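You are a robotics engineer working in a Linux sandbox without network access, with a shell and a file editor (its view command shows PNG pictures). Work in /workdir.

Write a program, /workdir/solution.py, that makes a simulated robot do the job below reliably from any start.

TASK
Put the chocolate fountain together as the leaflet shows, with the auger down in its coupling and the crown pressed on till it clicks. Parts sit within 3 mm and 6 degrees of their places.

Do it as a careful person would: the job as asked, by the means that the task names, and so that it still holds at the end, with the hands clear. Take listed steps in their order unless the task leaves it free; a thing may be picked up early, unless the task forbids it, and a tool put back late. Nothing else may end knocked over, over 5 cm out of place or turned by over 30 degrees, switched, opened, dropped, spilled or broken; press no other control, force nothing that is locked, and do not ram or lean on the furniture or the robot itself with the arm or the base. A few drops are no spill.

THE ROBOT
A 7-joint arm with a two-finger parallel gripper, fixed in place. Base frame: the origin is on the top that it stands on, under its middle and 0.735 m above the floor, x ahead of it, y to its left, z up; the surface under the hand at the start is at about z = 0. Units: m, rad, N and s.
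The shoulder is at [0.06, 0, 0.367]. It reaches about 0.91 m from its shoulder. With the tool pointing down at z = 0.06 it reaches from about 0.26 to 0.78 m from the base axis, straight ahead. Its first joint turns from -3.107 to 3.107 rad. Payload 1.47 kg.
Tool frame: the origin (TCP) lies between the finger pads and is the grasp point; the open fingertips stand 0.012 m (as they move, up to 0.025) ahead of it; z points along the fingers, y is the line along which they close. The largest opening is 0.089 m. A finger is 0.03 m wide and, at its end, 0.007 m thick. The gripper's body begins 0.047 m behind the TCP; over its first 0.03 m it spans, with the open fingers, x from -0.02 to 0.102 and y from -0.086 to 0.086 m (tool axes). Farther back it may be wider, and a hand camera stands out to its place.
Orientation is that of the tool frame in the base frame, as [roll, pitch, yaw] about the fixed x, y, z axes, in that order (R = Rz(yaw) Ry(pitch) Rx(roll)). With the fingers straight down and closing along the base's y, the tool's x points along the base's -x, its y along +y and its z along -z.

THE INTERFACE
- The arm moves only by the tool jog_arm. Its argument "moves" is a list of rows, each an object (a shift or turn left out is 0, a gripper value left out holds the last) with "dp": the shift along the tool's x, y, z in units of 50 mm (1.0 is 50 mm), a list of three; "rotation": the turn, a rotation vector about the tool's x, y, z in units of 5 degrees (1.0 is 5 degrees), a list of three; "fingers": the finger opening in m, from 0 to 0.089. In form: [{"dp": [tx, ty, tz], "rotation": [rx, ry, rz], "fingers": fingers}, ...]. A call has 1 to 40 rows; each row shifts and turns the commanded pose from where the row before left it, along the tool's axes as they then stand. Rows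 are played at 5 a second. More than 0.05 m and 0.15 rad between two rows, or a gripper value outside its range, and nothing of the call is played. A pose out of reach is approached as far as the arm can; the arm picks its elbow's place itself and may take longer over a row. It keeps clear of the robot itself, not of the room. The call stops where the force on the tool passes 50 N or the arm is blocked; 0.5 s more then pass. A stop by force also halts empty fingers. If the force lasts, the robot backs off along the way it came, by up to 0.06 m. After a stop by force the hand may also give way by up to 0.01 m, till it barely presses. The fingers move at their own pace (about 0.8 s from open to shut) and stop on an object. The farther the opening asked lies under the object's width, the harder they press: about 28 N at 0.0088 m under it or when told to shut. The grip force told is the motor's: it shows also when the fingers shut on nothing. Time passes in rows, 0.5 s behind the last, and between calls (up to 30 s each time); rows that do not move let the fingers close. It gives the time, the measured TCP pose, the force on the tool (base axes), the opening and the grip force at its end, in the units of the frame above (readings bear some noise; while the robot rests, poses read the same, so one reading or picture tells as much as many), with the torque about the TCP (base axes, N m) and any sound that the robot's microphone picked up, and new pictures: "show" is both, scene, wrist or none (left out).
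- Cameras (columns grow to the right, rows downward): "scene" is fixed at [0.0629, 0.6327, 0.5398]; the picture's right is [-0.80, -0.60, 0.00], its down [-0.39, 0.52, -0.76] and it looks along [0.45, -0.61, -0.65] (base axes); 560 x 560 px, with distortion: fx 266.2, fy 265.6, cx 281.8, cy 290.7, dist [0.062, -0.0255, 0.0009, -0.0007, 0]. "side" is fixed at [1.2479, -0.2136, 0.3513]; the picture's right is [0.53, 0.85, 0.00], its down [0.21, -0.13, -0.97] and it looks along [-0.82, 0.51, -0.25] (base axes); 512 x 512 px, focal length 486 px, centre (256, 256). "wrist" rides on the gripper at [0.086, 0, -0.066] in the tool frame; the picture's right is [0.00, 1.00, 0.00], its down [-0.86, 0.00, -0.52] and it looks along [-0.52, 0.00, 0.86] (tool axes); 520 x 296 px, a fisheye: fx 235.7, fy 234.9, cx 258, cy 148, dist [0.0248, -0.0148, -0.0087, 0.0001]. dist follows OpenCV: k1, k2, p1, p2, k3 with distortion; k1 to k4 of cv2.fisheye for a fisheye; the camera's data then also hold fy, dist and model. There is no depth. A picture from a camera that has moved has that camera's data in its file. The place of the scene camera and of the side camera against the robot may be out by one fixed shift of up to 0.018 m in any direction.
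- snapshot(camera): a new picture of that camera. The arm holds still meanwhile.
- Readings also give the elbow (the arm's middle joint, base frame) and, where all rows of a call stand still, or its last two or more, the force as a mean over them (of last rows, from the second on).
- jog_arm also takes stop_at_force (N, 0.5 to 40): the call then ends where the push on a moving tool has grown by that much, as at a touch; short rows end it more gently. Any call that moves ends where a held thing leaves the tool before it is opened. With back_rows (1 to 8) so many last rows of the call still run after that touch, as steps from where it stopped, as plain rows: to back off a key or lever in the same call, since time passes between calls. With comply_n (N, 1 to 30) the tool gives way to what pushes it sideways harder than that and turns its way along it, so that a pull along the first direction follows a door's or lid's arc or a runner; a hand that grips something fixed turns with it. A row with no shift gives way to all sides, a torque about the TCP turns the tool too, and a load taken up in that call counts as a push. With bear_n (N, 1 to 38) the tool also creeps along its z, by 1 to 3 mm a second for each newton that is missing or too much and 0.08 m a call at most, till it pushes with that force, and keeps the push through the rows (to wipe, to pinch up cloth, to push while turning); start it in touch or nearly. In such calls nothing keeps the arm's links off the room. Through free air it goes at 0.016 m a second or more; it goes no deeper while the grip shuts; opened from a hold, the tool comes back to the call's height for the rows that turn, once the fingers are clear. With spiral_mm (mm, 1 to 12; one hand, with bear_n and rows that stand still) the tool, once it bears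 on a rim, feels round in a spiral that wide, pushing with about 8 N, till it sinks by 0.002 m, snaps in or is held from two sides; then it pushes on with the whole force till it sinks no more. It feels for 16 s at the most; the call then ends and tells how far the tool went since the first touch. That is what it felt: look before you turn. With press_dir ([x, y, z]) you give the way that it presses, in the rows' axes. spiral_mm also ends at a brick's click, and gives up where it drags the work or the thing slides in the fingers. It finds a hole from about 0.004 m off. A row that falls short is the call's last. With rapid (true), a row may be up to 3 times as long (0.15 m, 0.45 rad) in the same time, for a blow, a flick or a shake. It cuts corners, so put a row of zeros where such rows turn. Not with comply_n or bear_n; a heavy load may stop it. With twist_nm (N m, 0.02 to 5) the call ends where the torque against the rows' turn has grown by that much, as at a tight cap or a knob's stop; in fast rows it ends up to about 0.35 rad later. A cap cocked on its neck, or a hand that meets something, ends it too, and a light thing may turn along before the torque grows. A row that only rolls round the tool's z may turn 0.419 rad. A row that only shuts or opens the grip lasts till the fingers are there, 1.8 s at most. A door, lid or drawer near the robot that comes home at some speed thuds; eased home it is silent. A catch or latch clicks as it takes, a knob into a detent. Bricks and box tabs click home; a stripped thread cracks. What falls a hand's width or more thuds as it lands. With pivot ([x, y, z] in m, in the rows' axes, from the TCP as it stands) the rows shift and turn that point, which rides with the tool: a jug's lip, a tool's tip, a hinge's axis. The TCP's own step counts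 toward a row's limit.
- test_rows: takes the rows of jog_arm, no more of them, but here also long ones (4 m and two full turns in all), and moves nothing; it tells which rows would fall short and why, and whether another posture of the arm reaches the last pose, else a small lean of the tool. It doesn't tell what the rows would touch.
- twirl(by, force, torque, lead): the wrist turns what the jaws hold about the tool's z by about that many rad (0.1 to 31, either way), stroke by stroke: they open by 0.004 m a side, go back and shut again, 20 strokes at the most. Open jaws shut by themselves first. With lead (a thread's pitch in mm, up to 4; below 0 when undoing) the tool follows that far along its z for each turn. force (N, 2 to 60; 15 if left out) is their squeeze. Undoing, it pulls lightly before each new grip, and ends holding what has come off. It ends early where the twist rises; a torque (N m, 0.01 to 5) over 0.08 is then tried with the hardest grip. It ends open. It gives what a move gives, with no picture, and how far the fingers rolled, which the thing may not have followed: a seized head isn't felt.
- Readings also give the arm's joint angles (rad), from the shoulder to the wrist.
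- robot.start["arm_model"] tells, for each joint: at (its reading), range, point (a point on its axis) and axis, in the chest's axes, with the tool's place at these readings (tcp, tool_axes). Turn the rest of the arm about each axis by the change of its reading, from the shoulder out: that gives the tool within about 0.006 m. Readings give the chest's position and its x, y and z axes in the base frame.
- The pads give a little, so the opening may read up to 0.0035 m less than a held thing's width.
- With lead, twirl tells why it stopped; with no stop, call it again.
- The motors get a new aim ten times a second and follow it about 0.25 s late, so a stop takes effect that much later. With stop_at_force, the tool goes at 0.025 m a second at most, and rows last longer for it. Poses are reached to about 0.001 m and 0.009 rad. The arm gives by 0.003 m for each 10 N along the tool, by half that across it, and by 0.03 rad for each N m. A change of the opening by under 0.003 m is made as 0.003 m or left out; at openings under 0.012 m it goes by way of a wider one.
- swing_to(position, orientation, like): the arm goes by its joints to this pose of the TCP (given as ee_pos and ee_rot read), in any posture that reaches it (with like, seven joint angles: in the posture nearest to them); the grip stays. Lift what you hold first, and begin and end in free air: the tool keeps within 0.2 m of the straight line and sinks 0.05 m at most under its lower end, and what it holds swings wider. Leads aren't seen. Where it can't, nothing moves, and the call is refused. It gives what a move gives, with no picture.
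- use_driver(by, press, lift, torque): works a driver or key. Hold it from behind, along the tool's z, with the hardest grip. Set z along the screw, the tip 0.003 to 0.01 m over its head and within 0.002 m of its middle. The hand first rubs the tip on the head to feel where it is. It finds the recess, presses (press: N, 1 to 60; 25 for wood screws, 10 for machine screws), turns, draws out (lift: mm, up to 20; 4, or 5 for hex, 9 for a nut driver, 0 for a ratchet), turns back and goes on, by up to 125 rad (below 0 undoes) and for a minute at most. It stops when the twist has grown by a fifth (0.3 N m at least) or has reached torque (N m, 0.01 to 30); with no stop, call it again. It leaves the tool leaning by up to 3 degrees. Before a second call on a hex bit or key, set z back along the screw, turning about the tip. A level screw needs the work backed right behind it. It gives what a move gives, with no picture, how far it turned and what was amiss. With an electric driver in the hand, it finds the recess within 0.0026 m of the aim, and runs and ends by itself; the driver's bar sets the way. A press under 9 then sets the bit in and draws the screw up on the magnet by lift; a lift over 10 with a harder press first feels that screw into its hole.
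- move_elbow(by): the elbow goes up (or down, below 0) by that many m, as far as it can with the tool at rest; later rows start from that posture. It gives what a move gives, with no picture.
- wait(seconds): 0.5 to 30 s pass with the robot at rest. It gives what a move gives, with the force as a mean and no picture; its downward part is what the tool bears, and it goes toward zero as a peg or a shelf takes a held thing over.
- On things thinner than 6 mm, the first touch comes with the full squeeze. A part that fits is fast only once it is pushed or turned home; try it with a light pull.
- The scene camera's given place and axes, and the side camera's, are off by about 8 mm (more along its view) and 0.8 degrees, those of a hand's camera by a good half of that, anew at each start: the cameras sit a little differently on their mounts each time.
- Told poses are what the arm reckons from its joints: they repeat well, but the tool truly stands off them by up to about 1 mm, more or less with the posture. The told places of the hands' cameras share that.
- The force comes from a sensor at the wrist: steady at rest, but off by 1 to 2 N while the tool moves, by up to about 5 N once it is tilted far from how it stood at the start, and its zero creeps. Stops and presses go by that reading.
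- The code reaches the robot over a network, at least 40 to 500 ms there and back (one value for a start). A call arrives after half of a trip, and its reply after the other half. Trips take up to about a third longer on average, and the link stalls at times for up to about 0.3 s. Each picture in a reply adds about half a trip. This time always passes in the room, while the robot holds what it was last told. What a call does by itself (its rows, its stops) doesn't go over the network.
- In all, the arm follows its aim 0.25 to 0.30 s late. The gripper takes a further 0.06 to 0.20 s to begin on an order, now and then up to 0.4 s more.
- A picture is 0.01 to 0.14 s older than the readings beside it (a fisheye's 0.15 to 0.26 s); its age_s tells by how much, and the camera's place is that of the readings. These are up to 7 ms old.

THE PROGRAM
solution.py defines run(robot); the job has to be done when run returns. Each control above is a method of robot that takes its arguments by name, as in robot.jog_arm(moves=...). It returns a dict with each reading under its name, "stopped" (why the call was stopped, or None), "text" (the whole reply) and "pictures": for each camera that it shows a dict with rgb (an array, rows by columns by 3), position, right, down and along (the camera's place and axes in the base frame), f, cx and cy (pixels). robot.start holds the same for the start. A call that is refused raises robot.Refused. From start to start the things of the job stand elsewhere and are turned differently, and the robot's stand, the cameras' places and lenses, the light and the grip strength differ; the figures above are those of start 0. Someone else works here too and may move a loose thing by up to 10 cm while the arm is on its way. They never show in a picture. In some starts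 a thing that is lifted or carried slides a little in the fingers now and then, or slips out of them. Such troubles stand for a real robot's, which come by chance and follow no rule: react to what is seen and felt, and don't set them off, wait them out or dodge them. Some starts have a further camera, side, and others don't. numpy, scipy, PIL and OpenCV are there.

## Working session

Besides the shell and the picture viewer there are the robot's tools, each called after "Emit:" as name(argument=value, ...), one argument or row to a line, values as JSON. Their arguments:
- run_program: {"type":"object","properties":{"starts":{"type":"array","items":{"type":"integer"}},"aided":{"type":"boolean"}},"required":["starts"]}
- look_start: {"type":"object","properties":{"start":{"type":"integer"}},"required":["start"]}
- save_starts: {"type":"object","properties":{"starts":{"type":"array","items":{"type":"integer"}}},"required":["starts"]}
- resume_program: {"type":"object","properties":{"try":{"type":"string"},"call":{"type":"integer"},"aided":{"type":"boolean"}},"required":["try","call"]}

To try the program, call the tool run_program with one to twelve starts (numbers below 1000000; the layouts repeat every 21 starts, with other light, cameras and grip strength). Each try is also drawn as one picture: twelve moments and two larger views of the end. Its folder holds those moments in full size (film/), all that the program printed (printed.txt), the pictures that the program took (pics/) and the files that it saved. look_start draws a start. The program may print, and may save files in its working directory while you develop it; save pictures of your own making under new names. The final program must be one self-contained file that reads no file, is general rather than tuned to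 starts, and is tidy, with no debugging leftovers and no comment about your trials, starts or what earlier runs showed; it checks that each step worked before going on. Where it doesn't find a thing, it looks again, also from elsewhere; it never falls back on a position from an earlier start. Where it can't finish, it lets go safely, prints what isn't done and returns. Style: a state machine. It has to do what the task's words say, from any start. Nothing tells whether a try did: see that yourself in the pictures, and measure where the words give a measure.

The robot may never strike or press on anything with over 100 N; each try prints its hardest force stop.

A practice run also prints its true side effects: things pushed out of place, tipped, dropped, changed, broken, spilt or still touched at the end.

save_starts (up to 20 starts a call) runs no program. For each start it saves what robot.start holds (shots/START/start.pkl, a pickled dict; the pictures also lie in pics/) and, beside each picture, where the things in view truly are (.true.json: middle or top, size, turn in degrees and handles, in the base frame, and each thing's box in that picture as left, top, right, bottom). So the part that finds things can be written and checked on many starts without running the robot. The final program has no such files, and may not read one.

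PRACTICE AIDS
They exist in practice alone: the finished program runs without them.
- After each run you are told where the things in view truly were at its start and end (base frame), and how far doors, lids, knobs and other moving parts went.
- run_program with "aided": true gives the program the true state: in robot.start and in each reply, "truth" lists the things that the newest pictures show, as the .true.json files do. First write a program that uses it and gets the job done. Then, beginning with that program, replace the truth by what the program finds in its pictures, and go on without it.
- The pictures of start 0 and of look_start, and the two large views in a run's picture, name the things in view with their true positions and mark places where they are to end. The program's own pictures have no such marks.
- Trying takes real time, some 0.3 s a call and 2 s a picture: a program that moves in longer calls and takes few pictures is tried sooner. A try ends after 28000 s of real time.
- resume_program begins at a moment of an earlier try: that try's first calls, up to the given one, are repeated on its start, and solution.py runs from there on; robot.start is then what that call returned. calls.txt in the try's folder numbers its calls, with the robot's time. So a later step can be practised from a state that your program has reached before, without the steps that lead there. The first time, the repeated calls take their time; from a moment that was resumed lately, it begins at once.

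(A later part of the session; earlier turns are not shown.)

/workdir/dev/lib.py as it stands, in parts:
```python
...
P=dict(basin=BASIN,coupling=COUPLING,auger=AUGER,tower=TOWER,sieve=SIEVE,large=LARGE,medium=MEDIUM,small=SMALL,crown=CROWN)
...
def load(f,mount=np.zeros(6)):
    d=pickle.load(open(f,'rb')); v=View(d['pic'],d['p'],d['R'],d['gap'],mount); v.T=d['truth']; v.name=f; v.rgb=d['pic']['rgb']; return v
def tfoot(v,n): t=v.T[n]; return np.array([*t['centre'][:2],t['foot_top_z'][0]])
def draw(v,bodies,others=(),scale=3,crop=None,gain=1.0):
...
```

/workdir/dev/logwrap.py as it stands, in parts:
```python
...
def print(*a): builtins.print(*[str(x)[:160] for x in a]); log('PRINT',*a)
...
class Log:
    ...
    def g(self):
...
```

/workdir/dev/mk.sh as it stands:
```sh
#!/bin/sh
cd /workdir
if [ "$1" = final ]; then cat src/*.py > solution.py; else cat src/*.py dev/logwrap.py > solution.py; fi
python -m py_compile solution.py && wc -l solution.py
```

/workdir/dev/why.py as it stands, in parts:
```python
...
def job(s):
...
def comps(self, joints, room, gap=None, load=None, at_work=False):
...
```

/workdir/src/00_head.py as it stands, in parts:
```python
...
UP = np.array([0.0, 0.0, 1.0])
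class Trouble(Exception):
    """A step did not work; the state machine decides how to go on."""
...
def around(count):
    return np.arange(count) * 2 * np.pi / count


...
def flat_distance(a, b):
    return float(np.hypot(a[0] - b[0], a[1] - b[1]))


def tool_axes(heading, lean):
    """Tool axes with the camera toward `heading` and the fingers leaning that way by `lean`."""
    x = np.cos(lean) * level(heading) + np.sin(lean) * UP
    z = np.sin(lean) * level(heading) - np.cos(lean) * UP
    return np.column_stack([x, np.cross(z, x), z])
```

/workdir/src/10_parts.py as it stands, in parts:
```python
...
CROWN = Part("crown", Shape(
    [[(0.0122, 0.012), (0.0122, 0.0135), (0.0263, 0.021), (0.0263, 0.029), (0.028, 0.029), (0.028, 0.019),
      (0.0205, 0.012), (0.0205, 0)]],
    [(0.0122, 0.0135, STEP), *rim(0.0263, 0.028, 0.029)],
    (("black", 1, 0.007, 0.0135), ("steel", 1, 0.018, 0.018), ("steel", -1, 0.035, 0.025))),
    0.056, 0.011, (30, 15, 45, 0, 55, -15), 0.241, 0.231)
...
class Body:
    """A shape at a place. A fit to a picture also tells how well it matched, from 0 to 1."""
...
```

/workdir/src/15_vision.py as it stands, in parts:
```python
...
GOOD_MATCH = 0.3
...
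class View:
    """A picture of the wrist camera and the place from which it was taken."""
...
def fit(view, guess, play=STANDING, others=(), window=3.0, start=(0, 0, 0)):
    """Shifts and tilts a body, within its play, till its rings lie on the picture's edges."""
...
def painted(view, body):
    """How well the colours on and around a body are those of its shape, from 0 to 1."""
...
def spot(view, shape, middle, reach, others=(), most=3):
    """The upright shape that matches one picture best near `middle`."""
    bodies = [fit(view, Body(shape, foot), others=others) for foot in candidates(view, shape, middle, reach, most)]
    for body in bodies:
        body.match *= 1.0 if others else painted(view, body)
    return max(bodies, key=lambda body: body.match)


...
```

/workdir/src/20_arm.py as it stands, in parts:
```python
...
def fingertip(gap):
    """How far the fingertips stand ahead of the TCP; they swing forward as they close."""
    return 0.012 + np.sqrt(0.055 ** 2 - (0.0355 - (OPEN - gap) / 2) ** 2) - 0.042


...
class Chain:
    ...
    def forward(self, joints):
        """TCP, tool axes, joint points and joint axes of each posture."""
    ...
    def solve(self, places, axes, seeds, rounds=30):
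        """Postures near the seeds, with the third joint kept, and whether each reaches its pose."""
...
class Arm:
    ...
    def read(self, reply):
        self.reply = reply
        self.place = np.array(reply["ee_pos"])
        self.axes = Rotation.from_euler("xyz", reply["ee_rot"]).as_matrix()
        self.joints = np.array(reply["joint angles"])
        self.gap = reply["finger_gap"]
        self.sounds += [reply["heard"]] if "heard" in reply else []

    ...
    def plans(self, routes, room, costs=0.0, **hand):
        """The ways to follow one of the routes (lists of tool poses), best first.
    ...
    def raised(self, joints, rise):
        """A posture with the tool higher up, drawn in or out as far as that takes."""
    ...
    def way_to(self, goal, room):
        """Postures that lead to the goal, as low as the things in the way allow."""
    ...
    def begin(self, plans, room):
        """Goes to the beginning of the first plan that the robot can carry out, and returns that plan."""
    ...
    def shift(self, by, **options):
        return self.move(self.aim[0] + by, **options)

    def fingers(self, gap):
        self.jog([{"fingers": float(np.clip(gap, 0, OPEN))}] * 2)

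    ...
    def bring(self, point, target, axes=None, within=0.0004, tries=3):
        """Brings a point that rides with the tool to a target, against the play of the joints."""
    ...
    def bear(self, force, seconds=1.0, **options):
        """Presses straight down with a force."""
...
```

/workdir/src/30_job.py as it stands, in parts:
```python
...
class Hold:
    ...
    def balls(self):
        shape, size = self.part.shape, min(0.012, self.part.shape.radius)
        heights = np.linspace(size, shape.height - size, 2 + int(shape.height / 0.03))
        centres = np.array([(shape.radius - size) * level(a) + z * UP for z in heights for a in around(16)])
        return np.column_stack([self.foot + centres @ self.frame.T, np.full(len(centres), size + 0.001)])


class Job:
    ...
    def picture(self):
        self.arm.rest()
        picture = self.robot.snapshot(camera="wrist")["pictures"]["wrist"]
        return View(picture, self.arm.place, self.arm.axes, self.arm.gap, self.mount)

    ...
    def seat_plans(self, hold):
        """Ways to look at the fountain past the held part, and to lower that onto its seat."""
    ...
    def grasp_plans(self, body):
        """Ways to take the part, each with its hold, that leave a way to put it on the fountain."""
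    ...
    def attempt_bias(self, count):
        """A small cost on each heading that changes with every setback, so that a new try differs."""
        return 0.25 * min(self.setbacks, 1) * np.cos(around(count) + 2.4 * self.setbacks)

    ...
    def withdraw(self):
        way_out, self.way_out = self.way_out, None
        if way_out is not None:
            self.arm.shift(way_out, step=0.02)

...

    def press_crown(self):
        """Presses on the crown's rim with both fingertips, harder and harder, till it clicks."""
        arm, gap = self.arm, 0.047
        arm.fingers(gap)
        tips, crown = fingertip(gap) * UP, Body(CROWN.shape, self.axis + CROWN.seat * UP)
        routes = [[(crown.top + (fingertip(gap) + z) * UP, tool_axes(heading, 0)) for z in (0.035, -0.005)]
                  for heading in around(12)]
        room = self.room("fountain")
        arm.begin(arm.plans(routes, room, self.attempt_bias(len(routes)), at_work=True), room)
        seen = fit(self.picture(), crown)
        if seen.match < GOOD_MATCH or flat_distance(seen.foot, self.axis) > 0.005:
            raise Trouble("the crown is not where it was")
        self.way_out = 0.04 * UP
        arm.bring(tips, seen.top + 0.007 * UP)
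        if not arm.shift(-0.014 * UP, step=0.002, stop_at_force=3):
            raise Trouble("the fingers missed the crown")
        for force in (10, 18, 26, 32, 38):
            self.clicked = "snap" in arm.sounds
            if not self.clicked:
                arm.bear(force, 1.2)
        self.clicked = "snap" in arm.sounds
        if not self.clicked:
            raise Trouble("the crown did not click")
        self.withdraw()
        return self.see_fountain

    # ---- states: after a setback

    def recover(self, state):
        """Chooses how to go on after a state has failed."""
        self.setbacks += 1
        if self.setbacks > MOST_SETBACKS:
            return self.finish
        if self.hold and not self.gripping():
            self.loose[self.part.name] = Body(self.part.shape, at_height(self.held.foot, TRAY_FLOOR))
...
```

```bash
cd /workdir; grep -E "heard|bear_n" runs/013_start0/log.txt runs/013_start5/log.txt| cut -c1-200 | head -20; python - <<'E'
s=open('src/30_job.py').read()
a=s.index('    def press_crown('); b=s.index('    # ---- states: after a setback')
s=s[:a]+'''    def press_crown(self):
        """Presses in the crown's cup with the fingers nearly shut, harder and harder, till it clicks."""
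        arm, gap = self.arm, 0.012
        arm.fingers(gap)
        tips, crown = fingertip(gap) * UP, Body(CROWN.shape, self.axis + CROWN.seat * UP)
        routes = [[(crown.top + (fingertip(gap) + z) * UP, tool_axes(heading, 0)) for z in (0.035, -0.016)]
                  for heading in around(12)]
        room = self.room("fountain")
        arm.begin(arm.plans(routes, room, self.attempt_bias(len(routes)), at_work=True), room)
        seen = fit(self.picture(), crown)
        if seen.match < GOOD_MATCH or flat_distance(seen.foot, self.axis) > 0.005:
            raise Trouble("the crown is not where it was")
        self.way_out = 0.05 * UP
        arm.bring(tips, seen.top - 0.002 * UP, within=0.0006)
        if not arm.shift(-0.018 * UP, step=0.002, stop_at_force=3):
            raise Trouble("the fingers missed the crown")
        touch = arm.place
        for force in (10, 18, 26, 32, 38):
            if "snap" in arm.sounds or flat_distance(arm.place, touch) > 0.005:
                break
            arm.bear(force, 1.2)
        self.clicked = "snap" in arm.sounds
        if not self.clicked:
            raise Trouble("the crown did not click")
        self.withdraw()
        return self.see_fountain

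'''+s[b:]
open('src/30_job.py','w').write(s)
E
dev/mk.sh
```

```text
runs/013_start0/log.txt:  #91 jog_a {'bear_n': 8, 'spiral_mm': 3} t164.9 p[0.4598, 0.2595, 0.123] F[0.9, -0.3, -0.1] g0.0185 stopped in row 5: it sank and bears again, or is held from t {'the tool wen
runs/013_start0/log.txt:  #319 jog_a {'bear_n': 10} t463.7 p[0.4601, 0.2605, 0.2805] F[-0.9, -0.9, 9.5] g0.0475  
runs/013_start0/log.txt:  #320 jog_a {'bear_n': 18} t466.2 p[0.4608, 0.2603, 0.2812] F[-1.9, -3.3, 17.0] g0.0387  {'heard': 'snap'}
runs/013_start5/log.txt:  #174 jog_a {'bear_n': 8, 'spiral_mm': 3} t280.4 p[0.4979, 0.1178, 0.1184] F[0.1, -0.2, 1.0] g0.0568 stopped in row 5: it sank and bears again, or is held from t {'the tool we
runs/013_start5/log.txt:  #324 jog_a {'bear_n': 10} t493.7 p[0.4971, 0.1287, 0.2825] F[-1.3, -0.3, 9.1] g0.0473  
runs/013_start5/log.txt:  #325 jog_a {'bear_n': 18} t496.6 p[0.4976, 0.1292, 0.2771] F[0.4, -0.1, 6.5] g0.0572  
runs/013_start5/log.txt:  #326 jog_a {'bear_n': 26} t498.1 p[0.4996, 0.1298, 0.2826] F[0.5, 0.8, 4.0] g0.0436 stopped in row 4: the held thing left the tool; the commande 
runs/013_start5/log.txt:  #327 jog_a {'bear_n': 32} t500.7 p[0.5027, 0.1331, 0.2759] F[-3.0, 4.5, 20.1] g0.0513  
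runs/013_start5/log.txt:  #328 jog_a {'bear_n': 38} t502.7 p[0.504, 0.1327, 0.2493] F[-6.7, 2.3, 32.4] g0.0568  
runs/013_start5/log.txt:  #332 swing ([0.31, -0.02, -0.03, 2.09, 0.0, 1.08, 1.86], 'dq 0.00') t511.1 p[0.4995, 0.1293, 0.3184] F[-0.1, 0.6, 0.8] g0.0889  {'heard': 'thud'}
1401 solution.py
```

Emit:
run_program(
  starts=[5,18,1,3],
  aided=true,
)

```text
start 5: the program ran to its end; ended at 495 s after 327 calls; force stops 0; side effects: none; picture: runs/014_start5/film.png
truly, at the start (base frame, m): chocolate fountain base middle [0.495, 0.127, 0.05], turned -135.0 degrees; fountain basin middle [0.757, 0.342, 0.023], turned -131.0 degrees; drive coupling middle [0.6, 0.362, 0.017], turned 117.0 degrees; auger middle [0.638, 0.244, 0.071], turned -131.0 degrees; fountain tower middle [0.698, 0.192, 0.084], turned -131.0 degrees; lump sieve middle [0.269, -0.025, 0.017], turned -138.0 degrees; large tier middle [0.408, -0.059, 0.019], turned -138.0 degrees; medium tier middle [0.303, -0.167, 0.019], turned -138.0 degrees; small tier middle [0.344, 0.051, 0.019], turned -138.0 degrees; fountain crown middle [0.192, -0.091, 0.019], turned -138.0 degrees; chocolate fountain leaflet middle [0.692, -0.069, 0.133], turned -133.0 degrees; tier tray middle [0.319, -0.072, 0.006], turned -138.0 degrees
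truly, at the end (base frame, m): chocolate fountain base middle [0.495, 0.127, 0.05], turned -135.0 degrees; fountain basin middle [0.495, 0.128, 0.094], turned 138.0 degrees; drive coupling middle [0.495, 0.127, 0.1], turned 134.0 degrees; auger middle [0.495, 0.127, 0.168], turned -136.0 degrees; fountain tower middle [0.495, 0.128, 0.159], turned -148.0 degrees; lump sieve middle [0.496, 0.129, 0.092], turned 58.0 degrees; large tier middle [0.495, 0.128, 0.128], turned -123.0 degrees; medium tier middle [0.495, 0.128, 0.164], turned -123.0 degrees; small tier middle [0.495, 0.128, 0.2], turned -93.0 degrees; fountain crown middle [0.495, 0.128, 0.244], turned -34.0 degrees; chocolate fountain leaflet middle [0.692, -0.069, 0.133], turned -133.0 degrees; basin tray middle [0.708, 0.316, 0.008], turned -131.0 degrees; tier tray middle [0.319, -0.072, 0.006], turned -138.0 degrees
truly, parts that move: kitchen tap lever turns from 0 (shut) to 40 (open) degrees: -0 at the start, -0 to -0 on the way, -0 at the end
The fountain is together and its crown has clicked.

start 18: the program ran to its end; ended at 472 s after 251 calls; force stops 0; side effects: none; picture: runs/014_start18/film.png
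truly, at the start (base frame, m): chocolate fountain base middle [0.49, -0.21, 0.05], turned -180.0 degrees; fountain basin middle [0.834, -0.244, 0.023], turned -177.0 degrees; drive coupling middle [0.714, -0.235, 0.017], turned -82.0 degrees; auger middle [0.681, -0.226, 0.071], turned -177.0 degrees; fountain tower middle [0.684, -0.306, 0.084], turned -177.0 degrees; lump sieve middle [0.214, -0.169, 0.017], turned 180.0 degrees; large tier middle [0.295, -0.287, 0.019], turned 180.0 degrees; medium tier middle [0.145, -0.297, 0.019], turned -180.0 degrees; small tier middle [0.32, -0.162, 0.019], turned -180.0 degrees; fountain crown middle [0.112, -0.167, 0.019], turned -180.0 degrees; tier tray middle [0.22, -0.237, 0.006], turned -180.0 degrees; chocolate fountain leaflet middle [0.513, -0.493, 0.133], turned 175.0 degrees
truly, at the end (base frame, m): chocolate fountain base middle [0.49, -0.21, 0.05], turned -180.0 degrees; fountain basin middle [0.49, -0.209, 0.094], turned 63.0 degrees; drive coupling middle [0.49, -0.21, 0.1], turned -90.0 degrees; auger middle [0.765, -0.219, 0.015], turned -144.0 degrees; fountain tower middle [0.672, -0.308, 0.084], turned -177.0 degrees; lump sieve middle [0.214, -0.169, 0.017], turned 180.0 degrees; large tier middle [0.295, -0.287, 0.019], turned 180.0 degrees; medium tier middle [0.145, -0.297, 0.019], turned -180.0 degrees; small tier middle [0.32, -0.162, 0.019], turned -180.0 degrees; fountain crown middle [0.112, -0.167, 0.019], turned -180.0 degrees; tier tray middle [0.22, -0.237, 0.006], turned -180.0 degrees
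truly, parts that move: kitchen tap lever turns from 0 (shut) to 40 (open) degrees: -0 at the start, -0 to -0 on the way, -0 at the end; kitchen tap spout turns from 0 (shut) to 60 (open) degrees: 0 at the start, 0 to 0 on the way, 0 at the end
grasp, auger: it is not where it was
grasp, auger: it is not where it was
grasp, auger: it is not where it was
seat, auger: a move was stopped: it fell short
put_back, auger: a move was stopped: it fell short
put_back, auger: a move was stopped: it fell short
put_back, auger: a move was stopped: it fell short
grasp, auger: it is not where it was
search, auger: it is not to be seen
Not done: the auger is not fitted, the tower is not fitted, the lump sieve is not fitted, the large tier is not fitted, the medium tier is not fitted, the small tier is n

start 1: the program ran to its end; ended at 288 s after 208 calls; force stops 0; side effects: none; picture: runs/014_start1/film.png
truly, at the start (base frame, m): chocolate fountain base middle [0.26, -0.41, 0.05], turned -90.0 degrees; fountain basin middle [0.301, -0.069, 0.023], turned -90.0 degrees; drive coupling middle [0.175, -0.16, 0.017], turned -90.0 degrees; auger middle [0.276, -0.221, 0.071], turned -90.0 degrees; fountain tower middle [0.356, -0.221, 0.084], turned -90.0 degrees; lump sieve middle [0.217, -0.686, 0.017], turned -90.0 degrees; large tier middle [0.334, -0.604, 0.019], turned -90.0 degrees; medium tier middle [0.345, -0.754, 0.019], turned -90.0 degrees; small tier middle [0.209, -0.58, 0.019], turned -90.0 degrees; fountain crown middle [0.216, -0.788, 0.019], turned -90.0 degrees; basin tray middle [0.281, -0.121, 0.008], turned -90.0 degrees; chocolate fountain leaflet middle [0.536, -0.452, 0.133], turned -89.0 degrees
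truly, at the end (base frame, m): chocolate fountain base middle [0.26, -0.41, 0.05], turned -90.0 degrees; fountain basin middle [0.302, -0.069, 0.023], turned -92.0 degrees; drive coupling middle [0.175, -0.16, 0.017], turned -90.0 degrees; auger middle [0.276, -0.221, 0.071], turned -90.0 degrees; fountain tower middle [0.356, -0.221, 0.084], turned -90.0 degrees; lump sieve middle [0.217, -0.686, 0.017], turned -90.0 degrees; large tier middle [0.334, -0.604, 0.019], turned -90.0 degrees; medium tier middle [0.345, -0.754, 0.019], turned -90.0 degrees; small tier middle [0.209, -0.58, 0.019], turned -90.0 degrees; fountain crown middle [0.216, -0.788, 0.019], turned -90.0 degrees; basin tray middle [0.281, -0.121, 0.008], turned -90.0 degrees; chocolate fountain leaflet middle [0.536, -0.452, 0.133], turned -89.0 degrees
truly, parts that move: kitchen tap lever turns from 0 (shut) to 40 (open) degrees: -0 at the start, -0 to -0 on the way, -0 at the end
carry, basin: the arm has no posture for it
carry, basin: the arm has no posture for it
carry, basin: the arm has no posture for it
carry, basin: the arm has no posture for it
carry, basin: the arm has no posture for it
carry, basin: the arm has no posture for it
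carry, basin: the arm has no posture for it
carry, basin: the arm has no posture for it
carry, basin: the arm has no posture for it
Not done: the basin is not fitted, the drive coupling is not fitted, the auger is not fitted, the tower is not fitted, the lump sieve is not fitted, the large tier is not

start 3: the program ran to its end; ended at 760 s after 511 calls; force stops 0; side effects: none; picture: runs/014_start3/film.png
truly, at the start (base frame, m): chocolate fountain base middle [0.438, -0.071, 0.05], turned -45.0 degrees; fountain basin middle [0.244, 0.19, 0.023], turned -45.0 degrees; drive coupling middle [0.245, 0.013, 0.017], turned 14.0 degrees; auger middle [0.334, 0.065, 0.071], turned -45.0 degrees; fountain tower middle [0.39, 0.122, 0.084], turned -45.0 degrees; lump sieve middle [0.605, -0.295, 0.017], turned -45.0 degrees; large tier middle [0.631, -0.154, 0.019], turned -45.0 degrees; medium tier middle [0.744, -0.253, 0.019], turned -45.0 degrees; small tier middle [0.525, -0.225, 0.019], turned -45.0 degrees; fountain crown middle [0.675, -0.368, 0.019], turned -45.0 degrees; basin tray middle [0.267, 0.139, 0.008], turned -45.0 degrees; chocolate fountain leaflet middle [0.647, 0.105, 0.133], turned -46.0 degrees
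truly, at the end (base frame, m): chocolate fountain base middle [0.438, -0.071, 0.05], turned -45.0 degrees; fountain basin middle [0.438, -0.071, 0.094], turned -135.0 degrees; drive coupling middle [0.439, -0.071, 0.1], turned -45.0 degrees; auger middle [0.439, -0.071, 0.168], turned -45.0 degrees; fountain tower middle [0.439, -0.071, 0.159], turned -56.0 degrees; lump sieve middle [0.438, -0.071, 0.092], turned 0.0 degrees; large tier middle [0.439, -0.071, 0.127], turned -29.0 degrees; medium tier middle [0.439, -0.071, 0.164], turned -46.0 degrees; small tier middle [0.439, -0.071, 0.199], turned 4.0 degrees; fountain crown middle [0.439, -0.071, 0.244], turned -29.0 degrees; chocolate fountain leaflet middle [0.647, 0.105, 0.133], turned -46.0 degrees; tier tray middle [0.649, -0.243, 0.006], turned -45.0 degrees; basin tray middle [0.267, 0.139, 0.008], turned -45.0 degrees
truly, parts that move: kitchen tap spout turns from 0 (shut) to 60 (open) degrees: 0 at the start, 0 to 0 on the way, 0 at the end; kitchen tap lever turns from 0 (shut) to 40 (open) degrees: -0 at the start, -0 to -0 on the way, -0 at the end
survey, basin: not to be seen: tower
grasp, drive coupling: it is not where it was
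grasp, drive coupling: it is not where it was
grasp, drive coupling: it is not where it was
grasp, drive coupling: it is not where it was
grasp, drive coupling: it is not where it was
grasp, auger: it is not where it was
grasp, auger: it is not where it was
grasp, auger: it is not where it was
grasp, auger: it is not where it was
The fountain is together and its crown has clicked.
```

```bash
cd /workdir; echo == 18; sed -n '/STATE grasp auger/,$p' runs/014_start18/log.txt | grep -vE "wait|snap" | cut -c1-200 | sed -n '1,12p;60,125p'; grep EVENT runs/014_start18/log.txt | head -8 | cut -c1-200; echo == 1; sed -n '/STATE grasp basin/,/STATE put_back/p' runs/014_start1/log.txt | head -32| cut -c1-330
```

```text
== 18
STATE grasp auger t 152.7 # 88 cpu 28
  #89 jog_a  t155.3 p[0.4926, -0.2018, 0.1669] F[-0.2, -0.3, -0.6] g0.0236  
  #90 swing ([-0.19, 0.71, -0.01, 1.45, -0.62, 0.97, 1.73], 'dq 0.02') t157.4 p[0.6814, -0.2232, 0.2057] F[-0.1, -0.3, -0.3] g0.0236  
  ERR grasp auger axis [0.2, 1.1]
PRINT grasp, auger: it is not where it was
STATE back_off auger t 158.9 # 93 cpu 28
  #94 jog_a  t160.6 p[0.6809, -0.2231, 0.2058] F[0.1, -0.2, -0.1] g0.0236  
  ERR back_off auger axis [0.2, 1.1]
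STATE search auger t 160.6 # 94 cpu 28
  #95 jog_a  t162.3 p[0.6809, -0.2231, 0.2058] F[0.1, -0.3, 0.0] g0.0888  
  #96 swing ([-0.07, 0.64, -0.01, 1.5, -0.63, 1.05, 1.83], 'dq 0.01') t163.7 p[0.6801, -0.1503, 0.2288] F[0.2, 0.0, -0.4] g0.0888  
  #99 swing ([-0.66, 0.52, 0.03, 1.54, 0.59, 1.09, -1.7], 'dq 0.03') t170.4 p[0.6218, -0.2839, 0.2895] F[0.5, 0.2, 0.2] g0.0888  
  #172 jog_a  t287.2 p[0.6646, -0.232, 0.1515] F[2.7, 0.6, 0.9] g0.0136  
  ERR grasp auger axis [0.2, 1.1] held [-3.8, 2.3, -1.5] tilt 7 sq -0.1
STATE lift auger t 288.5 # 174 cpu 38
EVENT moved tower 175 290.3 [0.679, -0.307, 0.084] [0.672, -0.308, 0.084] -177.0 -176.0 0 tcp [0.6628, -0.2315, 0.181]
  #175 jog_a  t290.3 p[0.6628, -0.2315, 0.181] F[0.2, -0.3, -0.6] g0.0128  
  ERR lift auger axis [0.2, 1.1] held [-1.5, 2.7, -0.7] tilt 6 sq 0.8
STATE carry auger t 291.6 # 177 cpu 38
  #178 swing ([-0.56, 0.14, -0.02, 1.68, 0.21, 1.49, -2.33], 'dq 0.02') t294.0 p[0.4893, -0.2195, 0.3881] F[0.3, -0.2, -0.1] g0.0128  
  #179 swing ([-0.55, 0.2, -0.02, 1.89, 0.22, 1.22, -2.38], 'dq 0.02') t295.3 p[0.491, -0.2208, 0.2891] F[0.7, -0.5, 0.0] g0.0128  
  #183 jog_a  t298.2 p[0.489, -0.2078, 0.2883] F[0.3, -0.3, 0.2] g0.0128  
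  ERR carry auger axis [0.7, 1.1] held [-0.6, 2.6, -0.7] tilt 6 sq 3.3
STATE seat auger t 298.2 # 183 cpu 38
  #184 jog_a  t299.4 p[0.4895, -0.2078, 0.2654] F[0.3, -0.2, 0.0] g0.0128  
  #185 jog_a  t300.4 p[0.4887, -0.2093, 0.2657] F[0.4, -0.3, -0.1] g0.0128  
  #186 jog_a  t301.4 p[0.4895, -0.2078, 0.2655] F[0.3, -0.2, -0.1] g0.0128  
  #187 jog_a  t302.5 p[0.4897, -0.209, 0.2653] F[0.3, -0.2, -0.1] g0.0128  
  #188 jog_a {'stop_at_force': 4} t304.2 p[0.4901, -0.2087, 0.2596] F[0.4, -0.2, 0.8] g0.0124 stopped in row 5: the force on the tool changed by as much a 
  #189 jog_a {'bear_n': 8, 'spiral_mm': 3} t321.6 p[0.4902, -0.2119, 0.2583] F[0.9, -0.6, 7.8] g0.0124  {'the tool went since the first touch': [0.0001, -0.0026, -0.001]}
  #190 jog_a {'stop_at_force': 15} t322.7 p[0.4888, -0.2109, 0.2607] F[0.1, -0.2, -0.3] g0.0124  
  ERR seat auger axis [0.7, 1.1] held [0.5, 1.3, -1.3] tilt 8 sq 4.1
PRINT seat, auger: a move was stopped: it fell short
STATE put_back auger t 322.7 # 190 cpu 38
  #191 jog_a {'stop_at_force': 15} t324.3 p[0.4887, -0.2113, 0.2806] F[0.3, -0.1, -0.4] g0.0124  
EVENT inhand auger 192 326.5 [2.5, -1.5, -0.2] tilt 8 [0.666, -0.233, 0.211] gap 0.0124 None
  #192 swing ([-0.47, 0.84, 0.04, 0.9, 0.19, 1.54, -2.2], 'dq 0.04') t326.5 p[0.6648, -0.2317, 0.2902] F[0.3, 0.0, -0.3] g0.0124  
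  #193 swing ([-0.44, 0.89, 0.0, 1.11, 0.23, 1.3, -2.26], 'dq 0.00') t327.8 p[0.6646, -0.2317, 0.191] F[0.6, -0.2, -0.3] g0.0124  
  #195 jog_a  t329.3 p[0.6647, -0.2322, 0.1704] F[0.4, -0.2, 0.0] g0.0124  
  #196 jog_a {'stop_at_force': 4} t331.2 p[0.6651, -0.2327, 0.1617] F[0.1, -0.7, 0.4] g0.0124 stopped in row 6: the force on the tool changed by as much a 
  #197 jog_a {'bear_n': 8, 'spiral_mm': 3} t348.6 p[0.6661, -0.231, 0.1612] F[-0.6, -2.5, 8.4] g0.0124  {'the tool went since the first touch': [0.0006, 0.0016, -0.0002]}
  #198 jog_a {'stop_at_force': 15} t349.8 p[0.665, -0.2278, 0.1645] F[0.3, -0.2, -0.2] g0.0124  
  ERR put_back auger axis [0.7, 1.1] held [0.4, -0.4, -1.5] tilt 10 sq 4.3
PRINT put_back, auger: a move was stopped: it fell short
STATE put_back auger t 349.8 # 198 cpu 39
  #199 jog_a  t350.8 p[0.6648, -0.2327, 0.1709] F[0.5, -0.1, -0.2] g0.0124  
  #200 jog_a  t351.8 p[0.6649, -0.2328, 0.1712] F[0.4, -0.1, -0.2] g0.0124  
  #201 jog_a  t352.9 p[0.6645, -0.2316, 0.1699] F[0.5, -0.2, -0.1] g0.0124  
  #202 jog_a  t353.9 p[0.6655, -0.2313, 0.171] F[0.4, -0.2, -0.2] g0.0124  
  #203 jog_a {'stop_at_force': 4} t355.8 p[0.6653, -0.232, 0.1612] F[0.2, -0.2, 0.6] g0.0124 stopped in row 6: the force on the tool changed by as much a 
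EVENT inhand auger 204 373.2 [2.7, -0.8, 0.3] tilt 11 [0.668, -0.234, 0.082] gap 0.0128 None
  #204 jog_a {'bear_n': 8, 'spiral_mm': 3} t373.2 p[0.6676, -0.2349, 0.1608] F[-0.3, -1.4, 6.0] g0.0128  {'the tool went since the first touch': [0.0013, -0.0019, -0.0003]}
  #205 jog_a {'stop_at_force': 15} t374.4 p[0.6664, -0.2327, 0.1654] F[0.0, -0.2, -0.2] g0.0128  
  ERR put_back auger axis [0.7, 1.1] held [1.1, -2.3, -2.6] tilt 11 sq 4.0
PRINT put_back, auger: a move was stopped: it fell short
STATE put_back auger t 374.4 # 205 cpu 39
  #206 jog_a  t375.4 p[0.6638, -0.2326, 0.1699] F[0.3, -0.3, -0.1] g0.0128  
  #207 jog_a  t376.4 p[0.6641, -0.2326, 0.1703] F[0.5, -0.2, -0.1] g0.0128  
  #208 jog_a {'stop_at_force': 4} t378.5 p[0.6647, -0.2329, 0.1607] F[0.2, -0.8, 1.0] g0.0128 stopped in row 7: the force on the tool changed by as much a 
  #209 jog_a {'bear_n': 8, 'spiral_mm': 3} t395.9 p[0.6671, -0.2332, 0.1592] F[-1.4, -1.5, 8.6] g0.0128  {'the tool went since the first touch': [0.0019, 0.0001, -0.0009]}
EVENT inhand auger 210 397.1 [2.9, -0.0, -0.2] tilt 14 [0.667, -0.227, 0.087] gap 0.0128 None
  #210 jog_a {'stop_at_force': 15} t397.1 p[0.6675, -0.2311, 0.1648] F[0.2, -0.1, -0.1] g0.0128  
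  ERR put_back auger axis [0.7, 1.1] held [2.0, -4.5, -3.2] tilt 14 sq 3.7
PRINT put_back, auger: a move was stopped: it fell short
STATE put_back auger t 397.1 # 210 cpu 39
  #211 jog_a  t398.1 p[0.6637, -0.2329, 0.1697] F[0.2, -0.3, 0.1] g0.0128  
  #212 jog_a  t399.1 p[0.6651, -0.2327, 0.1712] F[0.2, -0.1, -0.2] g0.0128  
  #213 jog_a  t400.1 p[0.6648, -0.2316, 0.1707] F[0.2, -0.2, -0.1] g0.0128  
  #214 jog_a  t401.2 p[0.665, -0.2327, 0.1711] F[0.2, -0.2, 0.1] g0.0128  
  #215 jog_a {'stop_at_force': 4} t403.6 p[0.6652, -0.2323, 0.1493] F[0.1, -0.1, 2.5] g0.0128  
EVENT inhand auger 216 405.6 [-26.9, 92.8, 52.8] tilt 90 [0.759, -0.223, 0.015] gap 0.0276 None
  #216 jog_a  t405.6 p[0.6652, -0.2324, 0.1494] F[0.3, -0.2, 0.1] g0.0276  
EVENT moved auger 217 407.0 [0.759, -0.223, 0.015] [0.765, -0.219, 0.015] -144.0 -144.0 90 tcp [0.6644, -0.2317, 0.1932]
  #217 jog_a  t407.0 p[0.6644, -0.2317, 0.1932] F[-0.2, -0.2, 0.1] g0.0276  
  ERR put_back auger axis [0.7, 1.1]
STATE grasp auger t 407.0 # 217 cpu 39
  #218 jog_a  t408.2 p[0.6647, -0.2318, 0.1937] F[0.2, -0.1, 0.1] g0.0236  
  #219 swing ([-0.49, 0.86, 0.09, 1.02, 0.16, 1.41, -2.22], 'dq 0.01') t409.7 p[0.6653, -0.2312, 0.2438] F[0.0, -0.2, 0.4] g0.0236  
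EVENT moved auger 63 121.7 [0.681, -0.226, 0.071] [0.672, -0.234, 0.072] -177.0 -178.0 10 tcp [0.7159, -0.2278, 0.046]
EVENT moved tower 175 290.3 [0.679, -0.307, 0.084] [0.672, -0.308, 0.084] -177.0 -176.0 0 tcp [0.6628, -0.2315, 0.181]
EVENT inhand auger 192 326.5 [2.5, -1.5, -0.2] tilt 8 [0.666, -0.233, 0.211] gap 0.0124 None
EVENT inhand auger 204 373.2 [2.7, -0.8, 0.3] tilt 11 [0.668, -0.234, 0.082] gap 0.0128 None
EVENT inhand auger 210 397.1 [2.9, -0.0, -0.2] tilt 14 [0.667, -0.227, 0.087] gap 0.0128 None
EVENT inhand auger 216 405.6 [-26.9, 92.8, 52.8] tilt 90 [0.759, -0.223, 0.015] gap 0.0276 None
EVENT moved auger 217 407.0 [0.759, -0.223, 0.015] [0.765, -0.219, 0.015] -144.0 -144.0 90 tcp [0.6644, -0.2317, 0.1932]
== 1
STATE grasp basin t 62.7 # 26 cpu 25
  #27 jog_a  t64.4 p[0.2084, -0.4315, 0.133] F[0.1, 0.2, -0.2] g0.0688  
  #28 swing ([-1.4, 0.25, 0.48, 2.05, 0.44, 1.25, -2.53], 'dq 0.03') t67.5 p[0.3931, -0.2777, 0.2501] F[-0.4, -0.1, 0.1] g0.0688  
  #29 swing ([-1.34, 0.08, 0.93, 1.95, 0.18, 1.61, -2.69], 'dq 0.07') t69.7 p[0.4166, -0.1027, 0.3379] F[-0.6, -0.2, 0.0] g0.0688  
  #30 swing ([-1.49, 0.3, 1.0, 2.62, -0.05, 0.86, -2.67], 'dq 0.01') t71.4 p[0.3014, -0.0695, 0.108] F[-0.5, -0.2, -0.2] g0.0688  
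  #32 wait {'seconds': 0.5} t72.6 p[0.3015, -0.0696, 0.1081] F[-0.5, -0.1, 0.0] g0.0688  
  #33 snap
  #34 jog_a  t73.7 p[0.3013, -0.0685, 0.1079] F[-0.2, 0.0, -0.2] g0.0688  
  #35 jog_a {'stop_at_force': 7} t77.1 p[0.3009, -0.0687, 0.0372] F[-0.4, -0.1, -0.3] g0.0688  
  #36 wait {'seconds': 0.5} t78.2 p[0.3009, -0.0687, 0.0374] F[-0.4, -0.2, -0.2] g0.0688  
  #37 snap
  #38 jog_a  t79.3 p[0.3013, -0.0686, 0.0341] F[-0.5, -0.1, -0.1] g0.0688  
  #39 jog_a  t80.8 p[0.3014, -0.0688, 0.0341] F[0.1, -0.6, 0.0] g0.058  
  #40 wait {'seconds': 0.5} t81.8 p[0.3013, -0.0687, 0.0341] F[0.0, -0.3, 0.0] g0.058  
  #41 snap
  ERR grasp basin axis [-0.4, -0.4] held [0.4, 0.4, -0.0] tilt 0
STATE lift basin t 81.8 # 41 cpu 26
  #42 jog_a  t83.2 p[0.3011, -0.0687, 0.0656] F[-0.3, -0.3, -2.0] g0.058  
  #43 wait {'seconds': 0.5} t84.3 p[0.3014, -0.069, 0.0654] F[-0.3, 0.0, -2.2] g0.058  
  #44 snap
  ERR lift basin axis [-0.4, -0.4] held [0.5, 0.1, 0.3] tilt 0
STATE carry basin t 84.3 # 44 cpu 26
  ERR carry basin axis [-0.4, -0.4] held [0.5, 0.1, 0.3] tilt 0
PRINT carry, basin: the arm has no posture for it
STATE put_back basin t 84.3 # 44 cpu 28
STATE grasp basin t 92.4 # 48 cpu 28
  #49 jog_a  t93.4 p[0.3006, -0.0686, 0.0967] F[-0.4, -0.2, -0.1] g0.0685  
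  #50 swing ([-1.48, 0.29, 1.0, 2.62, -0.05, 0.85, -2.67], 'dq 0.00') t95.3 p[0.3026, -0.0692, 0.1079] F[-0.5, -0.3, -0.2] g0.0685  
  #52 wait {'seconds': 0.5} t96.4 p[0.3026, -0.0692, 0.1078] F[-0.6, -0.3, -0.1] g0.0685  
  #53 snap
  #54 jog_a  t97.5 p[0.3018, -0.0691, 0.1075] F[-0.6, -0.2, 0.0] g0.0685  
  #55 jog_a {'stop_at_force': 7} t101.0 p[0.3014, -0.0686, 0.0374] F[-0.3, -0.1, 0.1] g0.0685  
```

```bash
cd /workdir; ls runs/014_start3/*.pkl | sed 's/.*\///' | tr '\n' ' ' | cut -c1-1500; cat >> dev/lib.py <<'E'
TN={'coupling':'drive coupling','sieve':'lump sieve','large':'large tier','medium':'medium tier','small':'small tier'}
def load2(f):
    d=pickle.load(open(f,'rb')); v=View(d['pic'],d['p'],d['R'],d['gap'],d['mount']); v.T=dict(d['truth']); v.name=f; v.rgb=d['pic']['rgb']
    for k,n in TN.items():
        if n in v.T: v.T[k]=v.T[n]
    return v
def label(im,t): cv2.putText(im,t,(4,16),0,0.5,(0,255,255),1); return im
def grid(ims,cols,out='/tmp/a.png'):
    ims=list(ims)+[0*ims[0]]*(-len(ims)%cols); cv2.imwrite(out,np.vstack([np.hstack(ims[i:i+cols]) for i in range(0,len(ims),cols)]))
E
cat > dev/t1.py <<'E'
exec(open('dev/lib.py').read())
ims=[]
for f in sorted(glob.glob('runs/014_start3/*grasp_coupling.pkl'))[:6]+sorted(glob.glob('runs/014_start3/*grasp_auger.pkl'))[:6]:
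    v=load2(f); n=f.split('_')[-1][:-4]; b=Body(P[n].shape,tfoot(v,n)); s=spot(v,b.shape,b.foot,0.01,most=2); g=fit(v,b)
    print(f[-24:],'%.2f'%s.match,(s.foot-b.foot)*1000,'fit %.2f painted %.2f'%(g.match,painted(v,g)),(g.foot-b.foot)*1000)
    ims.append(label(draw(v,[g],scale=3,crop=170,gain=1.3),f[-24:]))
grid(ims,4)
E
python dev/t1.py
```

```text
004_survey_basin.pkl 007_survey_basin.pkl 010_survey_basin.pkl 014_survey_basin.pkl 018_survey_basin.pkl 021_survey_basin.pkl 024_survey_basin.pkl 027_survey_basin.pkl 032_survey_basin.pkl 035_survey_basin.pkl 038_survey_basin.pkl 042_survey_basin.pkl 045_see_fountain_basin.pkl 049_see_fountain_basin.pkl 055_grasp_basin.pkl 059_grasp_basin.pkl 063_grasp_basin.pkl 066_lift_basin.pkl 072_carry_basin.pkl 079_inspect_basin.pkl 085_grasp_coupling.pkl 089_grasp_coupling.pkl 095_search_coupling.pkl 098_search_coupling.pkl 104_grasp_coupling.pkl 108_grasp_coupling.pkl 114_search_coupling.pkl 117_search_coupling.pkl 123_grasp_coupling.pkl 127_grasp_coupling.pkl 133_search_coupling.pkl 136_search_coupling.pkl 142_grasp_coupling.pkl 146_grasp_coupling.pkl 152_search_coupling.pkl 155_search_coupling.pkl 161_grasp_coupling.pkl 165_grasp_coupling.pkl 171_search_coupling.pkl 174_search_coupling.pkl 180_grasp_coupling.pkl 184_grasp_coupling.pkl 188_grasp_coupling.pkl 192_lift_coupling.pkl 197_carry_coupling.pkl 209_inspect_coupling.pkl 214_grasp_auger.pkl 218_grasp_auger.pkl 224_search_auger.pkl 227_search_auger.pkl 232_grasp_auger.pkl 236_grasp_auger.pkl 242_search_auger.pkl 245_search_auger.pkl 250_grasp_auger.pkl 254_grasp_auger.pkl 260_search_auger.pkl 263_search_auger.pkl 268_grasp_auger.pkl 272_grasp_auger.pkl 278_search_auger.pkl 281_search_auger.pkl 286_grasp_auger.pkl 290_grasp_auger.pkl 294_grasp_auger.pkl 297_lift_auger.pkl 303_carry_auger.pkl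 310_inspect_auger.pkl 315_grasp_tower
3/085_grasp_coupling.pkl 0.46 [0.31 0.7  0.  ] fit 0.48 painted 1.00 [0.45 0.74 0.  ]
3/089_grasp_coupling.pkl 0.13 [0.43 1.01 0.  ] fit 0.47 painted 0.26 [0.32 0.86 0.  ]
3/104_grasp_coupling.pkl 0.61 [0.21 0.89 0.  ] fit 0.61 painted 1.00 [0.21 0.89 0.  ]
3/108_grasp_coupling.pkl 0.16 [ 0.45  1.04 -0.  ] fit 0.51 painted 0.31 [ 0.38  1.06 -0.  ]
3/123_grasp_coupling.pkl 0.72 [0.2 0.9 0. ] fit 0.70 painted 1.00 [0.19 0.97 0.  ]
3/127_grasp_coupling.pkl 0.17 [0.16 1.45 0.  ] fit 0.51 painted 0.35 [0.14 1.3  0.  ]
art3/214_grasp_auger.pkl 0.74 [ 0.42 -0.45  0.  ] fit 0.74 painted 1.00 [ 0.41 -0.37  0.  ]
art3/218_grasp_auger.pkl 0.15 [-0.44  8.5   0.  ] fit 0.56 painted 0.01 [0.26 0.35 0.  ]
art3/232_grasp_auger.pkl 0.68 [ 0.32 -0.27  0.  ] fit 0.70 painted 1.00 [ 0.35 -0.33  0.  ]
art3/236_grasp_auger.pkl 0.19 [ 0.72  6.51 -0.  ] fit 0.61 painted 0.27 [0.07 0.58 0.  ]
art3/250_grasp_auger.pkl 0.65 [-1.45 -0.94 -0.  ] fit 0.66 painted 1.00 [-1.53 -0.95 -0.  ]
art3/254_grasp_auger.pkl 0.32 [-5.57 -6.67 -0.  ] fit 0.61 painted 0.46 [-1.44 -0.7  -0.  ]
```

View /tmp/a.png

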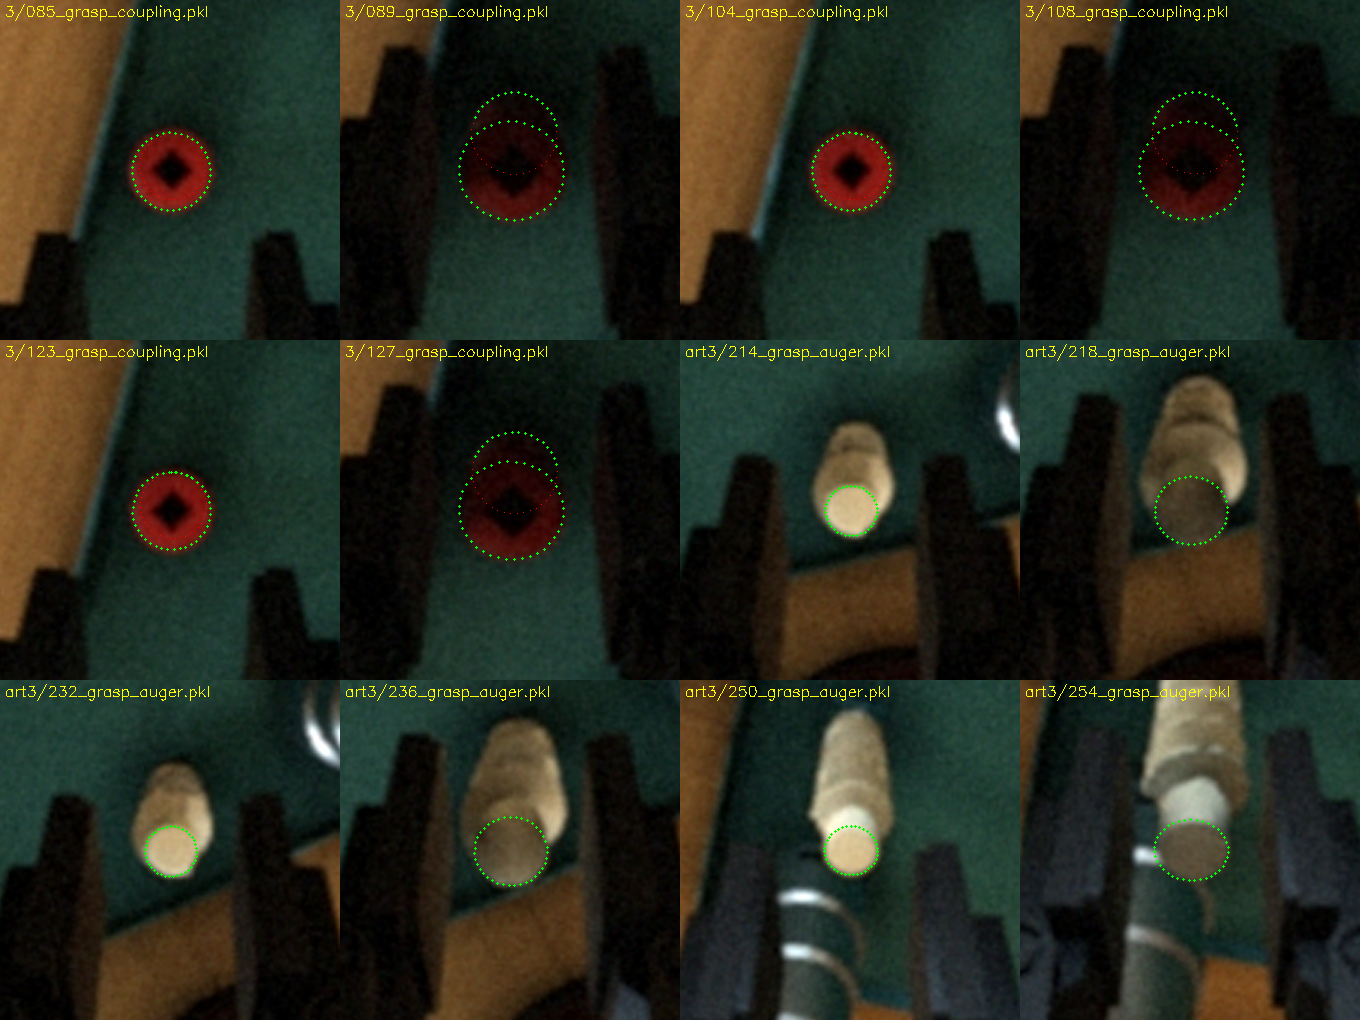

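```bash
cd /workdir; cat > dev/t2.py <<'E'
exec(open('dev/why.py').read().split("if __name__")[0])
J=job(1); a=J.arm; b=J.loose['basin']; o=J.grasp_plans(b); pl,h=o[0]; print(pl.joints)
q,_=a.chain.solve((pl.route[1][0]+0.031*UP)[None],pl.route[1][1][None],pl.joints[None]); a.joints=q[0]; a.gap=0.058; J.hold=h; a.load=h.balls(); room=J.room('fountain')
print(a.joints,comps(a,a.joints,room))
for r in (0.05,0.1,0.16,0.23,0.3):
    u=a.raised(a.joints,r); print(r,u,a.chain.forward(u)[0],comps(a,u,room),min(comps(a,x,room) for x in np.linspace(a.joints,u,10)))
for p in J.seat_plans(h)[:8]:
    print(p.joints,p.cost,comps(a,p.joints,room))
    try: print('   ok',len(a.way_to(p.joints,room)))
    except NoWay: 
        u=a.raised(a.joints,0.23); d=a.raised(p.joints,0.1); print('   no',[('%.3f %s%d'%comps(a,x,room)) for x in np.linspace(u,d,7)])
E
OMP_NUM_THREADS=1 python dev/t2.py
```

```text
[ 0.94  0.28 -1.    2.63  0.02  0.84  2.67]
[ 1.05  0.63 -1.    2.59  0.51  0.79  2.33] (np.float64(0.021999999999999974), 'floor', 38)
0.05 [ 0.93  0.23 -1.    2.63 -0.04  0.87  2.72] [[ 0.3  -0.07  0.12]] (np.float64(0.053244895904752815), 'hand', 42) (np.float64(0.021999999999999974), 'floor', 38)
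0.1 [ 0.87  0.23 -1.    2.41 -0.06  1.07  2.67] [[ 0.36 -0.09  0.17]] (np.float64(0.027117032824555753), 'hand', 41) (np.float64(0.021999999999999974), 'floor', 38)
0.16 [ 0.81  0.3  -1.    2.14 -0.02  1.29  2.58] [[ 0.42 -0.1   0.23]] (np.float64(0.03362439114031987), 'hand', 45) (np.float64(0.021999999999999974), 'floor', 38)
0.23 [ 0.83  0.14 -1.    2.04 -0.14  1.48  2.65] [[ 0.42 -0.1   0.3 ]] (np.float64(0.06512439114031969), 'hand', 45) (np.float64(0.021999999999999974), 'floor', 38)
0.3 [ 0.86  0.05 -1.    1.9  -0.2   1.68  2.67] [[ 0.42 -0.1   0.37]] (np.float64(0.09487779996449629), 'link', 1) (np.float64(0.021999999999999974), 'floor', 38)
[-0.95  0.35  0.    2.13 -0.61  0.95  2.37] 0.30265037750841806 (np.float64(0.04294309149887375), 'hand', 16)
   ok 3
[-0.96  0.3   0.    2.23 -0.75  0.82  2.24] 0.30447375217347683 (np.float64(0.04294309149887364), 'hand', 27)
   ok 3
[-0.96  0.41  0.    2.03 -0.48  1.07  2.5 ] 0.31337293953806655 (np.float64(0.04294309149887371), 'hand', 16)
   ok 3
[-0.99  0.25  0.    2.32 -0.9   0.67  2.12] 0.3257716694594742 (np.float64(0.04294309149887349), 'hand', 16)
   ok 3
[-1.04  0.21  0.    2.39 -1.08  0.52  2.01] 0.35336845540730316 (np.float64(0.04294309149887378), 'hand', 16)
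   ok 2
[-0.98  0.46  0.    1.94 -0.37  1.18  2.64] 0.43706741664527055 (np.float64(0.04294309149887386), 'hand', 16)
   ok 3
[-1.27  0.27  0.    2.27  0.82  0.75 -2.18] 0.5314165749347277 (np.float64(0.0429430914988736), 'hand', 27)
   ok 3
[-1.28  0.33  0.    2.18  0.67  0.89 -2.31] 0.5372621293891305 (np.float64(0.04294309149887354), 'hand', 16)
   ok 3
```

```bash
cd /workdir; sed -i 's/^J=job(1); a=J.arm; b=J.loose\[.basin.\]; o=J.grasp_plans(b); pl,h=o\[0\]/J=job(1); a=J.arm; b=J.loose["basin"]; o=J.grasp_plans(b); pl,h=[x for x in o if x[0].joints[2]>0.5][0]/' dev/t2.py; OMP_NUM_THREADS=1 python dev/t2.py | cut -c1-200 | head -14; grep "ERR survey" runs/014_start1/log.txt; sed -n 1,60p runs/014_start1/calls.txt | sed -n '38,48p' | cut -c1-300
```

```text
[-1.49  0.29  1.    2.62 -0.05  0.85 -2.68]
[-1.59  0.64  1.    2.58 -0.52  0.81 -2.35] (np.float64(0.02199999999999996), 'floor', 42)
0.05 [-1.48  0.23  1.    2.62  0.02  0.88 -2.73] [[ 0.3  -0.07  0.12]] (np.float64(0.04065159236820637), 'hand', 10) (np.float64(0.02199999999999996), 'floor', 42)
0.1 [-1.42  0.24  1.    2.4   0.04  1.08 -2.68] [[ 0.36 -0.09  0.17]] (np.float64(0.02743019341220022), 'hand', 44) (np.float64(0.018746136057519257), 'hand', 10)
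0.16 [-1.36  0.31  1.    2.13  0.    1.3  -2.59] [[ 0.42 -0.1   0.23]] (np.float64(0.033796130570815916), 'hand', 48) (np.float64(-0.00278030395756914), 'hand', 44)
0.23 [-1.38  0.15  1.    2.03  0.13  1.49 -2.66] [[ 0.42 -0.1   0.3 ]] (np.float64(0.06529613057081578), 'hand', 48) (np.float64(-0.0201020947916381), 'hand', 44)
0.3 [-1.41  0.06  1.    1.89  0.19  1.69 -2.69] [[ 0.42 -0.1   0.37]] (np.float64(0.09679613057081597), 'hand', 48) (np.float64(-0.02437296939238154), 'hand', 45)
[-1.28  0.33  0.    2.18  0.67  0.89 -2.31] 0.20047132760480815 (np.float64(0.04294309149887379), 'hand', 27)
   no ['0.065 hand48', '0.063 hand49', '0.067 hand50', '0.074 hand41', '0.068 hand40', '0.076 hand39', '0.117 hand40']
[-1.28  0.38  0.    2.08  0.54  1.02 -2.43] 0.2057583395354939 (np.float64(0.042943091498873764), 'hand', 16)
   no ['0.065 hand48', '0.065 hand49', '0.072 hand49', '0.079 hand40', '0.073 hand39', '0.078 hand39', '0.115 hand39']
[-1.27  0.27  0.    2.27  0.82  0.75 -2.18] 0.21309840042600373 (np.float64(0.0429430914988736), 'hand', 27)
   no ['0.065 hand48', '0.060 hand49', '0.061 hand50', '0.069 hand41', '0.064 hand39', '0.074 hand40', '0.119 hand40']
[-1.26  0.44  0.    1.98  0.42  1.13 -2.57] 0.21687623120148528 (np.float64(0.04294309149887375), 'hand', 16)
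  ERR survey basin axis [-2.9, 10.7] {'basin': [0.2, -0.5], 'large tier': [-0.7, -0.1], 'medium tier': [-0.9, -0.4], 'lump sieve': [-1.3, 0.3], 'small tier': [-0.6, 0.0], 'crown': [-1.8, 0.3], 'tower': [-0.1, -1.0], 'auger': [0.4, -0.4], 'drive coupling': [-0.1, -0.1]} mount [2.2, 0.9, -3.8, 3.5, 13.9, -1.5]
38 79.3 s jog_arm
39 80.8 s jog_arm
40 81.8 s wait
41 81.9 s snapshot
42 83.2 s jog_arm
43 84.3 s wait
44 84.3 s snapshot
45 87.0 s jog_arm
46 89.5 s jog_arm
47 91.0 s jog_arm
48 92.4 s jog_arm
```

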